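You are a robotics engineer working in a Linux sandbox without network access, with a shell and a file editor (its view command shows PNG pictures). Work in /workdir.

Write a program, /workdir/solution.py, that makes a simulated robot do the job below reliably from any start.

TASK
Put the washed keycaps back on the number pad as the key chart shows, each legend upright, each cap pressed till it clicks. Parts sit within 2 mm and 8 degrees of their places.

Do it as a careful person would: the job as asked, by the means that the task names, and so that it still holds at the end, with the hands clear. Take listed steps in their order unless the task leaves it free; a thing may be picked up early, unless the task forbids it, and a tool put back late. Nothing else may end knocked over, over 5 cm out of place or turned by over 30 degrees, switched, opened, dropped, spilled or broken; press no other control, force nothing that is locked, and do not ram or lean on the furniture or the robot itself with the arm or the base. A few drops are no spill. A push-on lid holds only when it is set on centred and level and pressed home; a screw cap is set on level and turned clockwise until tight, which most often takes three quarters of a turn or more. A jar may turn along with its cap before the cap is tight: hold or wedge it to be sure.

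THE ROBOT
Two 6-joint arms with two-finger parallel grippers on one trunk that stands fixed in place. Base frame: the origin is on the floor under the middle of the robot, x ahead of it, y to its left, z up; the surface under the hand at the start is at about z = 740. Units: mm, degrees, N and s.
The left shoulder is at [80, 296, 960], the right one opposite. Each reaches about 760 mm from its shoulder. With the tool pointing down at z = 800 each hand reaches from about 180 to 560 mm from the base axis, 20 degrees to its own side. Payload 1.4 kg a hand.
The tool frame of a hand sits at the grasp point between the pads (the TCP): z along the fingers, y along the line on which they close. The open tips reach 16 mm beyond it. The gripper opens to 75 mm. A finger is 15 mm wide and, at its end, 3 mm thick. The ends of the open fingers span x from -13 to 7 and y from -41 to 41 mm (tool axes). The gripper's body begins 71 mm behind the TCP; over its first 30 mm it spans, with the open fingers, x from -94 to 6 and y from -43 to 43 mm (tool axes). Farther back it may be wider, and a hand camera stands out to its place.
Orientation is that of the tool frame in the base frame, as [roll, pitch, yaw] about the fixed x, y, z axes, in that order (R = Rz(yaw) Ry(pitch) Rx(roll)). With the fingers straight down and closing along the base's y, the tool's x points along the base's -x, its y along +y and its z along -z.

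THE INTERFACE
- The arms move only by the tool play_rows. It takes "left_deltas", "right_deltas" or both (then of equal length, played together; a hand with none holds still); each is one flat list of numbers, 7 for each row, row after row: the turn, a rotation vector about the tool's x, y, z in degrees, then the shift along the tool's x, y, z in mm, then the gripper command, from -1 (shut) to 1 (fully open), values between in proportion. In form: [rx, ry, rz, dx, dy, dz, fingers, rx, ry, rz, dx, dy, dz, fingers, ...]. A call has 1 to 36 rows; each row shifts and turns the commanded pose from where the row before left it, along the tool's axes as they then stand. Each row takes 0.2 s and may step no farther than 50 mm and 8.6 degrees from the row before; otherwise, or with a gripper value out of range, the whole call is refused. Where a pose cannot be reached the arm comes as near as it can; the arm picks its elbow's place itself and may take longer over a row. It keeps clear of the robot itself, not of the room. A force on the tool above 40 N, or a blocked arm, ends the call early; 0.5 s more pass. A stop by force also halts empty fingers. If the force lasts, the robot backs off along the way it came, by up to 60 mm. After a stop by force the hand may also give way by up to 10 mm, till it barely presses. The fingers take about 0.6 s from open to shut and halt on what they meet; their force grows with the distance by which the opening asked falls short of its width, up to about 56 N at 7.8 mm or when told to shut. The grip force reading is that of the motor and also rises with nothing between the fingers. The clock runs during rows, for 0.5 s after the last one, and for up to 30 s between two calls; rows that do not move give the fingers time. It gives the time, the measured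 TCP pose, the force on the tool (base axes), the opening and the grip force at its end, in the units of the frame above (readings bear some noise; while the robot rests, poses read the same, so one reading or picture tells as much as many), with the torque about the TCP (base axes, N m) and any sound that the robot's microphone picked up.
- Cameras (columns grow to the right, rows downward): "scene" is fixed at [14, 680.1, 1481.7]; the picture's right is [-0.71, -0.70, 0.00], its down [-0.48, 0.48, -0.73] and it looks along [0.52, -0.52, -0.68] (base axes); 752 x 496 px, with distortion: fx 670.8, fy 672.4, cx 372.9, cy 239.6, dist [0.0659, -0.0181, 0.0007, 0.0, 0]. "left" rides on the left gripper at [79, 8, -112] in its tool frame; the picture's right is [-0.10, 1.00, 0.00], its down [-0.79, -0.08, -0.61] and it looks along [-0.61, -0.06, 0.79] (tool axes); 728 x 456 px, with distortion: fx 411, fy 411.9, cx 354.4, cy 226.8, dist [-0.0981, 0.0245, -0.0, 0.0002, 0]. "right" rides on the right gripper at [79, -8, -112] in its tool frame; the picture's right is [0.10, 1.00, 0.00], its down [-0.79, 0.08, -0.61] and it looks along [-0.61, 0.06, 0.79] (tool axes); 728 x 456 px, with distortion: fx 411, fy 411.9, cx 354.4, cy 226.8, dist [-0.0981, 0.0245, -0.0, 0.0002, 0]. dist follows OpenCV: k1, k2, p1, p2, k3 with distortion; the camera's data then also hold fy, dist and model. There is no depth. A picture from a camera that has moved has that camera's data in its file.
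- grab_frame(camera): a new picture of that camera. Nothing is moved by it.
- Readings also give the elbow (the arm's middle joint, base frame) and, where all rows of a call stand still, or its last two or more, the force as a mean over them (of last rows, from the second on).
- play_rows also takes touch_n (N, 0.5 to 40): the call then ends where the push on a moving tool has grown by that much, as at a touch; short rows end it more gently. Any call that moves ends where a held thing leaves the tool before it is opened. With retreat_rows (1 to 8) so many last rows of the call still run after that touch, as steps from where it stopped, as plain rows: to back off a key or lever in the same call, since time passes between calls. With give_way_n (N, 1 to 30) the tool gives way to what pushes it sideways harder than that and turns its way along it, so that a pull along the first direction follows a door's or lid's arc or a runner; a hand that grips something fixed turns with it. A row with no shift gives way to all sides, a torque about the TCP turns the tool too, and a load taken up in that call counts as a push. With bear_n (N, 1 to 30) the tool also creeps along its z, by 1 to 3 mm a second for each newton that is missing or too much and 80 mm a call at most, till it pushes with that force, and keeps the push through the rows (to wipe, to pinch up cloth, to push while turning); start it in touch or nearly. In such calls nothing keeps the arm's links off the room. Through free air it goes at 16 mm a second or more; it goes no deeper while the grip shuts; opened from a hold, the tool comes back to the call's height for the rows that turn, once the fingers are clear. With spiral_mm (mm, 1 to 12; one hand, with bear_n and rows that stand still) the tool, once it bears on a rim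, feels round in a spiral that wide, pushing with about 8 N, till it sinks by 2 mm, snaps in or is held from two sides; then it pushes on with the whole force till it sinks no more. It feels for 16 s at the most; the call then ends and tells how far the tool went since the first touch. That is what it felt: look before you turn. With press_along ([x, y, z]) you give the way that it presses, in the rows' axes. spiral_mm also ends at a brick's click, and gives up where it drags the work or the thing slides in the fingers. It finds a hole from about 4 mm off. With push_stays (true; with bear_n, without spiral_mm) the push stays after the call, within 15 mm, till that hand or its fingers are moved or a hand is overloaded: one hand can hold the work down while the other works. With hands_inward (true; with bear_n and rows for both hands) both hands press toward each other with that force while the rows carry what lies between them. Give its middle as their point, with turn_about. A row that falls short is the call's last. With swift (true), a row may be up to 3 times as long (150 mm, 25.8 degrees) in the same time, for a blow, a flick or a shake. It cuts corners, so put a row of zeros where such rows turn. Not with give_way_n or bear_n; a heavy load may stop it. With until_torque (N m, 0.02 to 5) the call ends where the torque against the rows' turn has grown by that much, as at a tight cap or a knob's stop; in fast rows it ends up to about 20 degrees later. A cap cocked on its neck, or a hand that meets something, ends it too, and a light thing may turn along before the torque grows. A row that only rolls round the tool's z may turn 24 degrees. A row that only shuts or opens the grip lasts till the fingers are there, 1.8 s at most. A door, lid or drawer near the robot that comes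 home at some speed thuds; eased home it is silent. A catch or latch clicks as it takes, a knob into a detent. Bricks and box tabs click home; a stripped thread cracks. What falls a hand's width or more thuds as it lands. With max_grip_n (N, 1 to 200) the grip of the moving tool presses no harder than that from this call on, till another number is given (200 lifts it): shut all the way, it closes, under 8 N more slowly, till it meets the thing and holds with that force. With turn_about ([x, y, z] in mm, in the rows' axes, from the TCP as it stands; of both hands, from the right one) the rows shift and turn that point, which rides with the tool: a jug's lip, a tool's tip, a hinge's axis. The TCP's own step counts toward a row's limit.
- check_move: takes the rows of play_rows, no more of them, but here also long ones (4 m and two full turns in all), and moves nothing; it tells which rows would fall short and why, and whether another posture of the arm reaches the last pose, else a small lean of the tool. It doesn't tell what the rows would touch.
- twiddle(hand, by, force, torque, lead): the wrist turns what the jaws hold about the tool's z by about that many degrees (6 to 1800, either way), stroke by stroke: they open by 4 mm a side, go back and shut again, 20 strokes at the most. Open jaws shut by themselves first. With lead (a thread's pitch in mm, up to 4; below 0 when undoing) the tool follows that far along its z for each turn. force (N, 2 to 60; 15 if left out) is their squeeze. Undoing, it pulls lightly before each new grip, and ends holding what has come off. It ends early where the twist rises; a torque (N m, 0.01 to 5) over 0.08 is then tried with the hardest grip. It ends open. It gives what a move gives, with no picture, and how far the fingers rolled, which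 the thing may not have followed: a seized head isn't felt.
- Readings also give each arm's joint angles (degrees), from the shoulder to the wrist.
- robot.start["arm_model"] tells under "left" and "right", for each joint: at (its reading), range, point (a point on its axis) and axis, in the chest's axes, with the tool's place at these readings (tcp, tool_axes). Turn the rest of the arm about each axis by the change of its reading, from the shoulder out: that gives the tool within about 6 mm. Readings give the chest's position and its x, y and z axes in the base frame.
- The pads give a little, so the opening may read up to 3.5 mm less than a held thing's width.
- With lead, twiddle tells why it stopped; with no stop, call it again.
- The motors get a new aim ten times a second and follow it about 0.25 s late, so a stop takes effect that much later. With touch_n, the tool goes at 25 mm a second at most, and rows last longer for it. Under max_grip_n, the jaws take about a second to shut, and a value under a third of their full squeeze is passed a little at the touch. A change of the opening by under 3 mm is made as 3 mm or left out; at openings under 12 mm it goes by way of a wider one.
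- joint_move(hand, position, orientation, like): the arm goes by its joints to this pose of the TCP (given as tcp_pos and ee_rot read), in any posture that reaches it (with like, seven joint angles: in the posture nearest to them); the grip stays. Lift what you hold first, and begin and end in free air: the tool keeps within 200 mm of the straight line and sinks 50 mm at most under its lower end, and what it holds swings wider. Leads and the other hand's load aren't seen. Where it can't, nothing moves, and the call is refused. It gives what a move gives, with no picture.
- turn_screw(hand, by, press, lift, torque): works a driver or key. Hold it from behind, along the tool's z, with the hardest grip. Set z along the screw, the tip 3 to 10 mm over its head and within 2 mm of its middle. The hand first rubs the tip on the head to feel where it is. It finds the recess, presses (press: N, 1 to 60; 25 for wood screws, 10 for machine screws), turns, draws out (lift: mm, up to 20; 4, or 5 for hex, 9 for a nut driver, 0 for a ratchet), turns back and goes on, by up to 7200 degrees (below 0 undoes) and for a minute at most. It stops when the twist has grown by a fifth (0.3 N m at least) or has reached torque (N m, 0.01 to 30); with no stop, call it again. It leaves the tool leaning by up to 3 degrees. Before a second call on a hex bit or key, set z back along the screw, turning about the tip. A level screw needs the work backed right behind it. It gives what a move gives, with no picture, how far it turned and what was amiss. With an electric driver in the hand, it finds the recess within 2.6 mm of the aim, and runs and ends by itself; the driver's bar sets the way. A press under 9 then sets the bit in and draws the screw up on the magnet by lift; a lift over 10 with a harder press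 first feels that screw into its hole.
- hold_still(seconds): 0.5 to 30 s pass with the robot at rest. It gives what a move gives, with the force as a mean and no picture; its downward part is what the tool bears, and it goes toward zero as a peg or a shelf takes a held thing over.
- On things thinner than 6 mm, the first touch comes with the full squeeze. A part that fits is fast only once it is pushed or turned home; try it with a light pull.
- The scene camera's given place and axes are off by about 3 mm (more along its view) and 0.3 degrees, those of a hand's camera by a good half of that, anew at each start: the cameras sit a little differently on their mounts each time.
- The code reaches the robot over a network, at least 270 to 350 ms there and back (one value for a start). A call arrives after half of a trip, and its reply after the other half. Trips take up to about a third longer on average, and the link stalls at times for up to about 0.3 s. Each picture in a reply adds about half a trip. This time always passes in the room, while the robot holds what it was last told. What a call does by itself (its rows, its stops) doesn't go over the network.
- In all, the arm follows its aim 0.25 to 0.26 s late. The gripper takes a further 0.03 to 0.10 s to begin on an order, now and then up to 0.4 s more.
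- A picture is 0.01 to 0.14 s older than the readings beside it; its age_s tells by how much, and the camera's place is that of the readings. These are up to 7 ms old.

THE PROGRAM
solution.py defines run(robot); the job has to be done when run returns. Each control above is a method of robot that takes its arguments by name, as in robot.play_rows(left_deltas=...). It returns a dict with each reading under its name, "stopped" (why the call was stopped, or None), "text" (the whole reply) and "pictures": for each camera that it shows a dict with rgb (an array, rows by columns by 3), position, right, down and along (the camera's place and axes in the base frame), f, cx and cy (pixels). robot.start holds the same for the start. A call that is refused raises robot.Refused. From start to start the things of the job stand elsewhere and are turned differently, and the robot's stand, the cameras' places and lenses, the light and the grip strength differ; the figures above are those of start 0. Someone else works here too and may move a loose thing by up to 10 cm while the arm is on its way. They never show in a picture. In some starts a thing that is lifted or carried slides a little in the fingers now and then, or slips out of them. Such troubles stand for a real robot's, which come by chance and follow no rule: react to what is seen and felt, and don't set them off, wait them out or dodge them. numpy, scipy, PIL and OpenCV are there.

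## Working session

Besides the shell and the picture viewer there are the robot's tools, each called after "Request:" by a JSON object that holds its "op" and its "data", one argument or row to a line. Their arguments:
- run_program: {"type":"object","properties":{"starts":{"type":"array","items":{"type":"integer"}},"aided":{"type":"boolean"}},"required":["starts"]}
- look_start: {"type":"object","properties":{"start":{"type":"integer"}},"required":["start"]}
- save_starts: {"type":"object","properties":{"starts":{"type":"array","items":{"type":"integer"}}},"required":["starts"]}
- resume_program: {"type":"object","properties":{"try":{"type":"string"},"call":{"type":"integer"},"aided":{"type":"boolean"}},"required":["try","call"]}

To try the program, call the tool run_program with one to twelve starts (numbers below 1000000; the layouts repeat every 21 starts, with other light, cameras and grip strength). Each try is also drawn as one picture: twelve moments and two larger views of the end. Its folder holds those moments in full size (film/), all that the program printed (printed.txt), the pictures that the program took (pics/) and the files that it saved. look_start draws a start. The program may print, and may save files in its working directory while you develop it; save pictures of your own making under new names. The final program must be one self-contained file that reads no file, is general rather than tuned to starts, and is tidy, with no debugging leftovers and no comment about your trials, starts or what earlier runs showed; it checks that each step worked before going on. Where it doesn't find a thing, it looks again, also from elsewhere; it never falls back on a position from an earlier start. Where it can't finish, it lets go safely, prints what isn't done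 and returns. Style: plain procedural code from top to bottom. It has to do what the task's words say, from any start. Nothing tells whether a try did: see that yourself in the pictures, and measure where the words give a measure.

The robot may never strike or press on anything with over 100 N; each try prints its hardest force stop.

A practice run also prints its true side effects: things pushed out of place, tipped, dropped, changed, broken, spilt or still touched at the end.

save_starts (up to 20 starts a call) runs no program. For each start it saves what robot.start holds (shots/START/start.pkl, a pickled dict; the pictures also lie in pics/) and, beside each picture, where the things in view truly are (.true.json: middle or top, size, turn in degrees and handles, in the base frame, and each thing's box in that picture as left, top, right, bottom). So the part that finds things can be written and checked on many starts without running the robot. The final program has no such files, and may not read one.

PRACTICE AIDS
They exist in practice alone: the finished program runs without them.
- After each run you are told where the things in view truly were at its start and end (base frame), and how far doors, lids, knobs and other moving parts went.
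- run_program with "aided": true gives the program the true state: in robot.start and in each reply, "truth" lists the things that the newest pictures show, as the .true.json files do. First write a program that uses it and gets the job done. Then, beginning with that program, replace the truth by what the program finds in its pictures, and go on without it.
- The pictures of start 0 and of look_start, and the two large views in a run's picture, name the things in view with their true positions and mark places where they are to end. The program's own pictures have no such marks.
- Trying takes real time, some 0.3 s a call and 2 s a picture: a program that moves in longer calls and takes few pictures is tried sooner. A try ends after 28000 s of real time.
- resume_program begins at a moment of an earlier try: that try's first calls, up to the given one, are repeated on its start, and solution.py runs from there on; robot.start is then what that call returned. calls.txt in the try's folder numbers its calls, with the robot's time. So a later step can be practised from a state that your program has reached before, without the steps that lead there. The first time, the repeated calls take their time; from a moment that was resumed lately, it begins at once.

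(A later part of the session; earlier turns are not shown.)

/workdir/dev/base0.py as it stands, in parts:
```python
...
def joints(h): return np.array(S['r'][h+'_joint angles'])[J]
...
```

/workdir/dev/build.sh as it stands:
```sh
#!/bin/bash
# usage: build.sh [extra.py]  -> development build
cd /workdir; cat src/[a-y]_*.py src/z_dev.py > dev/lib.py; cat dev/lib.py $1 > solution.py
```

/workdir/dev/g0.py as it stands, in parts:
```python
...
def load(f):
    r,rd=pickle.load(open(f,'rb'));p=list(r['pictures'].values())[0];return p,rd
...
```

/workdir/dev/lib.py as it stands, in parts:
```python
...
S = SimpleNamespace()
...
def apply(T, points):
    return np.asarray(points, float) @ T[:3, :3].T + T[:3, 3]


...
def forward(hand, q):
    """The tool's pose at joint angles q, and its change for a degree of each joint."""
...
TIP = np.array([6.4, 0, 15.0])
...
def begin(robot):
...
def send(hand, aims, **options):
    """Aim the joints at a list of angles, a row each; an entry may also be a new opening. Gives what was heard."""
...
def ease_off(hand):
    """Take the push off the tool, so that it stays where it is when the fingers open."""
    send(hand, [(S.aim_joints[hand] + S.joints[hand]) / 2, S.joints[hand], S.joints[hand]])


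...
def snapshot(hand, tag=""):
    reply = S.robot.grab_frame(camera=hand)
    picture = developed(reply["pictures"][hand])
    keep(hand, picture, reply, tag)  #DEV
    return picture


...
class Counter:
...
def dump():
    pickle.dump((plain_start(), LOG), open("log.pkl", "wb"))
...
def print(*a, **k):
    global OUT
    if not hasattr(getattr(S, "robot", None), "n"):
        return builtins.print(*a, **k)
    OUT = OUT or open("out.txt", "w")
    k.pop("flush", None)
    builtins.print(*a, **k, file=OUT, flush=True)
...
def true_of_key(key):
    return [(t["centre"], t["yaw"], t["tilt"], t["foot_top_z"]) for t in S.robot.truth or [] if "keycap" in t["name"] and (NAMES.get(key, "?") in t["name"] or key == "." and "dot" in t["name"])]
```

```bash
cd /workdir && grep -n -B8 -A8 "#77 " runs/023_start2/out.txt | cut -c1-200; grep -n -B6 -A4 "#288 " runs/023_start2/out.txt | cut -c1-200; ls runs/023_start2 | head -30
```

```text
145-      reach [ 0.18 -0.09 -0.1   0.73 -0.26 -0.33]
146-      held (0.9233902, array([ 0.  , -0.25])) w 13.6
147-      pad 0.90 942 shown 0.6 [-0.05 -0.15  0.09  0.09 -0.56 -0.08]
148-  off seat [ 0.6  -0.11  0.1   0.71  0.39 15.64] F [4.7, -3.3, 1.2] [([560.0, 41.0, 787.0], -86.0, 1, [780.0, 793.0])]
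149-   #75 t 180 l 11 rows p [561.5, 38.9, 789.9] aim-q [ 0.04  2.   -0.04 -0.83  0.05  0.03] F [-3.1, 1.6, 3.9] w 13.6 22.2 
150-      held (0.9145457, array([-0.25, -0.25])) w 13.6
151-      pad 0.87 1055 shown 0.6 [-0.16  0.01 -0.04 -0.2   0.11 -1.05]
152-  off seat [ 0.91  0.21  0.16  1.64  0.07 -2.65] F [-3.1, 1.6, 3.9] [([561.0, 40.0, 768.0], -86.0, 2, [762.0, 775.0])]
153:   #77 t 182 l  5 rows p [563.5, 39.5, 786.1] aim-q [ 0.05  4.88  3.12 -6.03 -0.23  0.39] F [-0.7, -1.7, 17.0] w 13.6 21.6 
154-   #78 t 185 l  5 rows p [599.5, 38.7, 762.5] aim-q [0. 0. 0. 0. 0. 0.] F [-0.8, 0.8, -0.2] w 0.0 41.3 ['stopped in row 5 (left hand): the held thing left the tool; the commanded pose is now the m
155-   DROPPED * [([577.0, 36.0, 764.0], -85.0, 102, [754.0, 774.0])]
156-   LOSE * [596.9   39.14 759.37]
157-   #79 t 186 l  1 rows p [599.5, 39.1, 762.5] aim-q [ 0.01  0.01 -0.   -0.04 -0.09 -0.  ] F [-6.5, 3.1, -0.3] w 35.1 0.0 
158-  NOT SEATED
159-   #80 t 188 l  3 rows p [599.7, 39.1, 762.7] aim-q [0.04 0.02 0.   0.03 0.11 0.04] F [-0.4, 0.5, 0.2] w 35.1 0.0 
160-   #81 t 190 l  8 rows p [599.2, 39.3, 781.7] aim-q [-0.01 -0.55 -0.05  0.47  0.    0.06] F [6.6, -2.3, -0.6] w 35.1 0.0 
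161-checkpoint 81 wall 200 cpu 10 {'joint_move': array([2.  , 1.49]), 'play_rows': array([ 54.  , 149.09]), 'grab_frame': array([25.  , 39.34])}
627-      pad 0.87 850 shown 0.8 [-0.05  0.08  0.11  0.39  0.31  0.74]
628-  off seat [ 0.01 -0.16  0.02 -0.52 -0.24 16.07] F [0.5, 1.1, -0.5] [([544.0, 40.0, 785.0], -89.0, 0, [779.0, 791.0])]
629-   #286 t 662 l 11 rows p [542.5, 38.2, 792.8] aim-q [-0.01  2.52 -0.14 -0.99 -0.09 -0.01] F [-3.4, 1.3, 5.2] w 13.3 22.1 
630-      held (0.8057067, array([0.5, 0. ])) w 13.3
631-      pad 0.86 926 shown 0.8 [-0.02  0.14  0.04 -0.34 -0.03 -1.48]
632-  off seat [ 0.08 -0.25  0.06  1.7  -0.97  1.8 ] F [-3.4, 1.3, 5.2] [([546.0, 39.0, 771.0], -89.0, 1, [764.0, 777.0])]
633:   #288 t 665 l  5 rows p [551.6, 36.9, 785.8] aim-q [-0.02  4.42  3.04 -3.99 -1.16  0.25] F [0.0, -1.1, 16.0] w 12.8 22.2 
634-   #289 t 667 l  5 rows p [560.4, 38.2, 779.9] aim-q [0. 0. 0. 0. 0. 0.] F [-2.8, 0.6, 1.6] w 2.9 28.3 ['stopped in row 4 (left hand): the held thing left the tool; the commanded pose is now the m
635-   DROPPED 9 [([551.0, 40.0, 768.0], -91.0, 60, [757.0, 779.0])]
636-   LOSE 9 [559.12  39.37 777.19]
637-   #290 t 673 l  1 rows p [560.9, 38.6, 780.2] aim-q [ 0.05  0.05 -0.06  0.11 -0.02  0.07] F [-1.4, 1.7, 1.6] w 13.9 0.0 
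calls.txt
ck152.pkl
ck173.pkl
ck19.pkl
ck197.pkl
ck226.pkl
ck264.pkl
ck292.pkl
ck309.pkl
ck312.pkl
ck360.pkl
ck379.pkl
ck46.pkl
ck61.pkl
ck81.pkl
film
film.png
lite.pkl
out.txt
pics
pics.npy
printed.txt
solution.py
```

```bash
cd /workdir && cat > dev/x2.py <<'E'
def run(robot):
    start,log=pickle.load(open("/workdir/runs/023_start2/lite.pkl","rb"))
    d=[d for d in log if d['call']==76][0];hand="left"
    r=Counter(robot,76,start);r.start=dict(start);begin(r)
    S.state=d['state'];S.mount[hand]=d['mount'];S.read[hand]=d['read'];S.joints[hand]=d['q'];S.aim_joints=dict(d['aim']);S.aim[hand]=forward(hand,d['aim'][hand])[0];S.opening[hand]=0
    S.reading=d['r']
    q0=S.joints[hand].copy();J=forward(hand,q0)[1]
    down=-np.degrees(J[5])/1000/np.array([1.4,1.4,1.4,0.175,0.175,0.175]);print(down)
    for F in (3,6,9,12,15,18,22):
        a=q0+down*F+np.array([0,1.4,0.5,0,0,0])
        heard=send(hand,[(S.aim_joints[hand]+a)/2,a,a])
        snapshot(hand);print(F,heard,apply(S.read[hand],TIP),S.joints[hand],true_of_key('*'),[t['centre'] for t in S.robot.truth if 'keycap' not in t['name']])
        if 'snap' in heard:break
    ease_off(hand);snapshot(hand);print(apply(S.read[hand],TIP),true_of_key('*'))
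    dump()
E
bash dev/build.sh dev/x2.py
```

```text
(no output)
```

Request:
{"op": "resume_program", "data": {
  "try": "023_start2",
  "call": 76,
  "aided": true
}}

```text
start 2: the program ran to its end; ended at 191 s after 10 calls; force stops 0; side effects: np star is still touched; picture: runs/026_start2/film.png
truly, at the start (base frame, mm): num lock keycap middle [536.0, 195.0, 746.0], turned 56.0 degrees; star keycap middle [546.0, 400.0, 746.0], turned 71.0 degrees; minus keycap middle [541.0, -220.0, 746.0], turned -169.0 degrees; digit seven keycap middle [550.0, -75.0, 746.0], turned 68.0 degrees; digit eight keycap middle [511.0, 266.0, 746.0], turned 28.0 degrees; digit nine keycap middle [414.0, 71.0, 746.0], turned -154.0 degrees; plus keycap middle [658.0, -239.0, 746.0], turned 25.0 degrees; digit four keycap middle [379.0, 207.0, 746.0], turned 120.0 degrees; digit five keycap middle [462.0, -39.0, 746.0], turned 165.0 degrees; digit six keycap middle [596.0, -28.0, 746.0], turned -22.0 degrees; digit one keycap middle [361.0, 334.0, 746.0], turned -112.0 degrees; digit two keycap middle [550.0, 269.0, 746.0], turned 82.0 degrees; digit three keycap middle [500.0, -75.0, 746.0], turned -83.0 degrees; enter keycap middle [449.0, 152.0, 746.0], turned 53.0 degrees; digit zero keycap middle [481.0, -262.0, 746.0], turned -144.0 degrees; decimal point keycap middle [520.0, -114.0, 746.0], turned -97.0 degrees
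truly, at the end (base frame, mm): slash keycap middle [619.0, 380.0, 746.0], turned 98.0 degrees; star keycap middle [561.0, 40.0, 767.0], turned -87.0 degrees; minus keycap middle [561.0, 21.0, 770.0], turned -89.0 degrees; digit seven keycap middle [550.0, -75.0, 746.0], turned 68.0 degrees; digit nine keycap middle [414.0, 71.0, 746.0], turned -154.0 degrees; plus keycap middle [658.0, -239.0, 746.0], turned 25.0 degrees; digit four keycap middle [379.0, 207.0, 746.0], turned 120.0 degrees; digit five keycap middle [462.0, -39.0, 746.0], turned 165.0 degrees; digit six keycap middle [596.0, -28.0, 746.0], turned -22.0 degrees; digit two keycap middle [550.0, 269.0, 746.0], turned 82.0 degrees; digit three keycap middle [500.0, -75.0, 746.0], turned -83.0 degrees; enter keycap middle [449.0, 152.0, 746.0], turned 53.0 degrees; digit zero keycap middle [481.0, -262.0, 746.0], turned -144.0 degrees; decimal point keycap middle [520.0, -114.0, 746.0], turned -97.0 degrees; digit nine switch stem middle [542.0, 40.0, 765.0], slid to -0.0 (shut 0.0, open 3.0); slash switch stem middle [561.0, 60.0, 765.0], slid to -0.0 (shut 0.0, open 3.0)
truly, parts that move: star switch stem slides from 0 (shut) to 3 (open) mm: 3.2 at the start, 3.2 to 3.2 on the way, 3.2 at the end; digit nine switch stem slides from 0 (shut) to 3 (open) mm: -0 at the start, -0 to -0 on the way, -0 at the end; slash switch stem slides from 0 (shut) to 3 (open) mm: -0 at the start, -0 to -0 on the way, -0 at the end
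```

```bash
cd /workdir && cat runs/026_start2/out.txt | cut -c1-200
```

```text
[ 0.    0.39  0.22  0.36 -0.05 -0.01]
   #77 t 182 l  3 rows p [561.3, 39.4, 789.0] aim-q [ 0.04  2.35  1.43  0.82 -0.15 -0.04] F [-2.7, 1.5, 4.5] w 13.6 22.1 
3  [562.11  38.82 772.72] [28.47 63.15 52.98 39.62 99.88 25.33] [([561.0, 40.0, 768.0], -86.0, 2, [762.0, 775.0])] [[561.0, 40.0, 761.0]]
   #79 t 184 l  3 rows p [560.9, 39.7, 788.1] aim-q [ 0.06  3.51  1.94  1.99 -0.25 -0.06] F [0.3, 0.2, 8.7] w 13.6 22.0 
6  [561.68  39.12 771.82] [28.45 63.16 53.13 39.53 99.82 25.33] [([561.0, 40.0, 768.0], -86.0, 2, [761.0, 775.0])] [[561.0, 40.0, 761.0]]
   #81 t 186 l  3 rows p [560.8, 40.0, 787.3] aim-q [ 0.06  4.63  2.51  3.18 -0.5  -0.1 ] F [2.4, -1.8, 11.3] w 13.6 21.7 
9  [561.59  39.44 771.02] [28.45 63.2  53.23 39.44 99.92 25.34] [([561.0, 40.0, 768.0], -86.0, 2, [761.0, 775.0])] [[561.0, 40.0, 761.0]]
   #83 t 188 l  3 rows p [560.3, 39.4, 785.0] aim-q [ 0.01  5.74  2.74  4.81 -0.54 -0.07] F [4.5, -3.0, 15.6] w 13.6 21.5 ['heard: snap']
12 heard: snap [561.08  38.82 768.72] [28.5  63.26 53.66 38.9  99.8  25.29] [([561.0, 40.0, 767.0], -87.0, 2, [760.0, 774.0])] [[561.0, 40.0, 761.0]]
   #85 t 190 l  5 rows p [562.0, 40.1, 789.3] aim-q [ 0.1   0.71 -0.54  0.44 -0.16 -0.05] F [-0.6, -0.4, 1.6] w 13.6 21.6 
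[562.96  39.47 773.03] [([561.0, 40.0, 767.0], -87.0, 2, [760.0, 774.0])]
```

```bash
cd /workdir && cat dev/s1.py | head -30; python3 dev/s1.py runs/023_start{1,2,4,5,6,8} | cut -c1-170 | awk 'NR%1==0' | head -90
```

```text
import sys,re,glob
for d in sys.argv[1:]:
    L=open(d+'/out.txt').read().split('\n')
    print('==',d)
    key=None;h=None
    for i,l in enumerate(L):
        if l.startswith('CAP'): key=l.split()[1]
        if 'GRIP h' in l: h=l.split()[2]
        m=re.match(r'  off seat \[(.*?)\] F (\[.*?\]) (.*)',l)
        if m:
            off=[float(x) for x in m.group(1).split()]
            if off[5]<10:
                out=[]
                for l2 in L[i+1:i+14]:
                    if l2.startswith('   #') and ' 5 rows' in l2:
                        mm=re.search(r'p \[(.*?)\].*F (\[.*?\]) w (\S+)',l2); out.append('F%s w%s'%(mm.group(2).replace(' ',''),mm.group(3)))
                    if 'clicked' in l2: out.append('CLICK');break
                    if 'DROPPED' in l2: out.append('DROP')
                    if 'NOT SEATED' in l2: out.append('NOT');break
                prev=[x for x in L[max(0,i-8):i] if 'off seat' in x]
                po=[float(x) for x in re.match(r'  off seat \[(.*?)\]',prev[-1]).group(1).split()] if prev else [0]*6
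                t=re.findall(r'-?[\d.]+',m.group(3))
                print('%-5s h%s pre %4.1f %4.1f rz%4.1f| %4.1f %4.1f %4.1f | y%s t%s'%(key,h,po[3],po[4],po[2],*off[3:],*(t[3:5] if t else '??')),' '.join(out))
== runs/023_start1
-     h9.2 pre  0.2 -0.9 rz-0.2|  0.4 -0.1 -2.2 | y-91.0 t1 F[-1.9,1.4,19.5] w14.0 CLICK
*     h10.1 pre  0.6  0.7 rz 0.1|  1.0  0.3 -3.0 | y-91.0 t0 F[-2.6,1.0,19.1] w14.0 CLICK
/     h8.8 pre  0.5  0.3 rz 0.2|  1.4 -0.3 -3.0 | y-90.0 t1 F[-1.6,1.1,19.5] w14.6 CLICK
Num   h8.7 pre  0.2  0.1 rz-0.0|  0.1  0.0 -2.1 | y-91.0 t0 F[-3.8,2.0,21.5] w14.3 CLICK
+     h10.0 pre -0.7 -0.4 rz-0.1|  0.5 -0.2 -2.8 | y-91.0 t1 F[-5.8,2.6,19.7] w14.0 CLICK
9     h9.2 pre  0.7 -0.4 rz 0.1| -0.5  0.1 -1.8 | y-93.0 t0 F[-4.1,-1.0,20.7] w13.7 CLICK
8     h9.3 pre -1.0 -0.1 rz-0.0| -0.4 -0.1 -1.7 | y-91.0 t0 F[-3.7,1.2,20.5] w13.7 CLICK
7     h10.4 pre  0.1 -0.7 rz-0.1| -0.3 -0.1 -1.3 | y-92.0 t2 F[-3.8,1.7,21.1] w13.2 CLICK
6     h10.0 pre -0.3  0.0 rz 0.0| -0.3  0.0 -1.8 | y-93.0 t1 F[-4.5,1.0,20.7] w13.4 CLICK
5     h9.8 pre -0.1 -0.5 rz-0.1| -1.8  0.1 -0.9 | y-89.0 t1 F[-4.2,1.2,22.8] w13.2 CLICK
4     h10.5 pre  0.3 -0.1 rz-0.1| -1.1  0.0 -1.4 | y-91.0 t2 F[-5.3,2.1,23.5] w13.2 CLICK
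Enter h8.9 pre -0.2  0.0 rz 0.1|  1.1 -0.1 -3.0 | y-92.0 t1 F[-6.6,2.7,21.9] w14.6 CLICK
3     h9.9 pre  0.1  0.0 rz 0.0|  1.2 -1.0  8.6 | y-92.0 t7 NOT
3     h9.9 pre -0.3  0.1 rz-0.0|  1.3 -0.8  8.5 | y-92.0 t8 NOT
3     h9.9 pre  0.5  0.2 rz 0.2|  0.4  0.1  8.3 | y-92.0 t9 NOT
3     h9.9 pre -0.3  0.3 rz-0.0|  1.4 -0.6  8.4 | y-92.0 t9 NOT
3     h9.9 pre -0.9  0.2 rz-0.1|  0.3 -0.6  8.3 | y-92.0 t9 NOT
3     h9.9 pre -0.7 -0.2 rz 0.0| -2.3  0.1 -1.3 | y-92.0 t5 NOT
3     h9.9 pre  0.4 -0.4 rz 0.1|  0.6 -0.9  8.4 | y-92.0 t9 NOT
3     h9.9 pre -0.4  0.4 rz 0.1| -0.7  0.2 -1.7 | y-92.0 t1 F[-4.4,1.1,23.2] w13.4 CLICK
1     h9.0 pre  0.1 -0.1 rz-0.2| -2.2  0.2 -0.6 | y-89.0 t3 F[-5.1,1.1,24.8] w13.7 CLICK
0     h8.9 pre -0.2  0.2 rz 0.1| -1.3  0.2 -1.0 | y88.0 t1 F[-7.9,2.2,26.0] w33.0 CLICK
== runs/023_start2
-     h10.2 pre  0.4  0.7 rz 0.0|  0.1  0.2 -2.2 | y-89.0 t1 F[-1.8,1.2,16.2] w13.6 CLICK
*     h10.8 pre  0.7  0.4 rz 0.1|  1.6  0.1 -2.6 | y-86.0 t2 F[-0.7,-1.7,17.0] w13.6 F[-0.8,0.8,-0.2] w0.0 DROP NOT
/     h9.3 pre -0.1  0.7 rz 0.2|  0.2  0.1 -2.1 | y90.0 t1 F[-6.7,0.4,20.0] w13.6 CLICK
Num   h10.2 pre  0.2 -0.1 rz 0.1|  0.1  0.1 -2.4 | y-92.0 t1 F[-1.3,-0.3,18.1] w13.6 CLICK
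+     h10.0 pre  0.1  1.0 rz-0.1|  3.7  4.1  8.2 | y-91.0 t4 NOT
+     h10.0 pre -0.2  0.1 rz 0.2| -0.8 -0.1 -1.4 | y-90.0 t4 F[1.9,2.8,17.4] w13.3 CLICK
9     h9.9 pre -0.5 -0.2 rz 0.0|  1.7 -1.0  1.8 | y-89.0 t1 F[0.0,-1.1,16.0] w12.8 F[-2.8,0.6,1.6] w2.9 DROP NOT
== runs/023_start4
-     h8.7 pre -0.2 -1.2 rz-0.0|  4.0  1.8  1.3 | y-90.0 t1 NOT
-     h8.7 pre  0.5  0.4 rz 0.1|  3.5  2.5  1.3 | y-90.0 t0 NOT
-     h8.7 pre -0.5  0.5 rz-0.1| -0.6  0.1 -1.4 | y-90.0 t1 F[-1.4,1.0,15.8] w13.8 CLICK
/     h8.9 pre  0.2  0.6 rz 0.2|  0.1 -0.1 -1.9 | y91.0 t3 F[-3.7,-1.1,16.2] w14.1 CLICK
+     h10.1 pre -0.7  0.0 rz-0.0|  1.9  0.1 -3.6 | y-90.0 t1 F[-0.2,-2.1,16.5] w14.1 CLICK
9     h10.5 pre  0.7  0.3 rz 0.2|  2.9 -0.9  1.8 | y-90.0 t4 NOT
9     h10.5 pre -0.1 -0.7 rz-0.0|  2.8 -0.8  1.1 | y-91.0 t2 NOT
8     h9.6 pre  0.5 -1.0 rz-0.1|  2.0 -2.0  9.4 | y-90.0 t4 NOT
8     h9.6 pre  0.3 -0.2 rz-0.2|  2.8 -1.5  9.3 | y-90.0 t6 NOT
8     h9.6 pre -0.8  0.5 rz-0.1|  2.3 -1.1  9.2 | y-90.0 t6 NOT
8     h9.6 pre  0.4 -1.6 rz-0.3|  0.8 -1.9  8.6 | y-90.0 t9 NOT
8     h9.6 pre  0.4  0.4 rz-0.1| -2.2 -0.1 -0.7 | y-90.0 t5 NOT
8     h9.6 pre  0.0 -0.2 rz-0.1| -1.6 -0.1 -1.0 | y-90.0 t1 F[-6.7,3.1,19.3] w13.1 CLICK
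7     h10.1 pre  0.2 -0.4 rz-0.1|  2.7 -0.9  1.3 | y-91.0 t1 NOT
7     h10.1 pre -0.1 -1.4 rz-0.1| -0.6 -0.2 -1.1 | y-91.0 t2 F[-2.6,-0.4,19.5] w13.1 F[-2.2,2.1,15.9] w14.1 F[-10.1,2.7,25.6] w13.1 NOT
== runs/023_start5
-     h9.1 pre -1.1  0.1 rz-0.0|  0.4 -0.4 -2.1 | y-90.0 t2 F[-0.6,-1.9,16.2] w13.9 CLICK
*     h9.8 pre -0.3  0.6 rz 0.2|  0.8 -0.0 -2.4 | y-88.0 t2 F[0.5,-1.6,18.0] w13.9 CLICK
/     h10.1 pre -0.0  0.9 rz-0.2|  0.3 -0.0 -2.0 | y88.0 t1 F[-1.1,-0.7,19.0] w13.6 CLICK
Num   h10.0 pre -0.1  0.0 rz-0.0|  2.7 -1.2  1.1 | y-91.0 t1 NOT
Num   h10.0 pre -0.4  0.4 rz-0.0| -0.6 -0.1 -1.5 | y-91.0 t1 F[-3.0,1.4,17.9] w13.4 CLICK
+     h10.5 pre -0.1  0.0 rz-0.0|  1.0  0.1 -2.5 | y-91.0 t1 F[-5.4,-0.2,17.1] w13.4 CLICK
8     h9.3 pre -0.7 -1.1 rz-0.3| -1.8 -0.2 -0.8 | y-90.0 t2 F[-3.9,0.3,19.2] w13.4 CLICK
7     h8.8 pre -0.4 -0.4 rz-0.1| -1.8 -0.2 -1.4 | y-88.0 t1 F[-3.4,-0.7,21.4] w13.9 CLICK
6     h10.1 pre -0.6  0.9 rz-0.1|  2.9 -1.0  1.8 | y-92.0 t1 NOT
6     h10.1 pre -0.7  0.3 rz 0.0| -1.8  0.2 -0.7 | y-92.0 t2 F[-3.5,-0.9,20.2] w12.9 CLICK
5     h9.2 pre  0.4  0.0 rz-0.0| -1.7  0.0 -1.1 | y-89.0 t1 F[-4.5,-0.1,22.0] w13.6 CLICK
4     h9.6 pre  0.4 -0.1 rz-0.1| -1.5  0.2 -1.0 | y-92.0 t2 F[-4.2,0.2,21.6] w13.4 CLICK
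Enter h10.2 pre -0.7 -1.0 rz 0.1|  2.2 -0.0 -3.7 | y-92.0 t1 NOT
== runs/023_start6
-     h9.3 pre  0.5  0.8 rz-0.0|  0.4  0.1 -2.4 | y-90.0 t1 F[-3.8,1.5,20.0] w14.1 CLICK
*     h9.7 pre -0.1 -0.0 rz-0.1| -0.1 -0.1 -1.9 | y-90.0 t1 F[-2.2,0.3,20.1] w13.9 F[1.3,-1.1,-0.3] w0.0 DROP NOT
/     h10.2 pre -0.7  0.0 rz-0.1|  2.1 -0.2 -3.7 | y90.0 t1 F[-3.6,0.9,20.7] w14.3 CLICK
Num   h9.9 pre  0.8 -0.9 rz-0.4| -0.1 -0.3 -1.9 | y-90.0 t2 F[-7.8,1.8,20.7] w13.6 CLICK
+     h9.5 pre -0.6 -0.5 rz 0.0|  0.1 -0.2 -2.2 | y-91.0 t1 F[-4.0,0.7,21.5] w13.6 CLICK
9     h9.1 pre -0.7 -0.1 rz-0.0| -1.4  0.0 -1.1 | y-93.0 t1 F[-4.2,1.3,21.9] w13.6 CLICK
8     h9.5 pre -0.0 -0.6 rz-0.1| -1.1 -0.3 -1.3 | y-89.0 t1 F[-6.3,1.1,21.8] w13.6 CLICK
7     h9.5 pre  0.9 -0.5 rz 0.2| -0.8 -0.2 -1.5 | y-90.0 t1 F[-5.8,1.2,21.8] w13.6 CLICK
6     h9.2 pre -0.2  0.1 rz 0.1| -1.1  0.0 -1.3 | y-91.0 t1 F[-5.1,0.9,22.8] w13.6 CLICK
5     h9.9 pre -0.3 -0.0 rz 0.1| -0.5 -0.1 -1.4 | y-90.0 t1 F[-6.2,1.8,23.2] w13.4 CLICK
4     h10.5 pre -0.1 -0.2 rz 0.1| -1.2 -0.4  6.5 | y-91.0 t18 NOT
4     h10.5 pre -0.7 -0.1 rz-0.1| -1.0 -0.0  6.5 | y-91.0 t20 NOT
Enter h10.2 pre  0.2  0.1 rz 0.1|  1.0 -0.3 -2.9 | y-90.0 t1 F[-7.0,0.6,23.5] w13.9 CLICK
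3     h9.8 pre -0.6 -0.6 rz-0.2| -1.4  0.2 -1.4 | y-93.0 t2 F[-6.1,2.0,25.4] w13.4 CLICK
2     h9.4 pre -0.5  0.2 rz 0.1| -1.2  0.1 -0.8 | y-89.0 t1 F[-8.5,1.9,25.4] w13.4 CLICK
1     h9.5 pre -1.2 -0.4 rz 0.1| -1.5 -0.0 -0.9 | y-88.0 t2 F[-8.7,1.9,26.0] w13.6 CLICK
== runs/023_start8
-     h9.8 pre  0.3 -0.5 rz 0.1|  1.2  0.3 -3.0 | y-86.0 t2 F[-3.5,0.8,19.9] w14.2 F[-2.0,0.4,-0.2] w0.0 DROP NOT
*     h10.1 pre -0.7 -0.8 rz-0.2|  0.6 -0.1 -2.5 | y-91.0 t0 F[-3.1,-0.2,20.9] w13.7 CLICK
/     h10.5 pre -0.4 -0.0 rz-0.2|  1.3  0.1 -3.1 | y92.0 t0 F[-2.5,1.0,21.2] w13.8 F[-8.1,2.3,25.1] w14.2 F[-1.7,-0.2,1.9] w0.0 DROP NOT
Num   h10.3 pre  0.1  0.0 rz-0.0|  0.6  0.1 -2.8 | y-92.0 t0 F[-4.5,1.3,22.5] w13.7 CLICK
+     h9.6 pre  0.5 -0.8 rz-0.0|  1.2  0.0 -2.9 | y-89.0 t0 F[-10.8,1.6,22.4] w14.4 F[-13.7,2.7,27.0] w15.8 F[-4.3,0.6,4.8] w16.3 NOT
+     h9.6 pre  0.0  0.0 rz 0.0| -3.5 -3.1  6.1 | y-90.0 t29 
+     h9.5 pre -1.0  0.3 rz-0.1|  1.3  0.1 -3.1 | y-89.0 t1 F[-4.3,0.7,23.5] w14.2 CLICK
```

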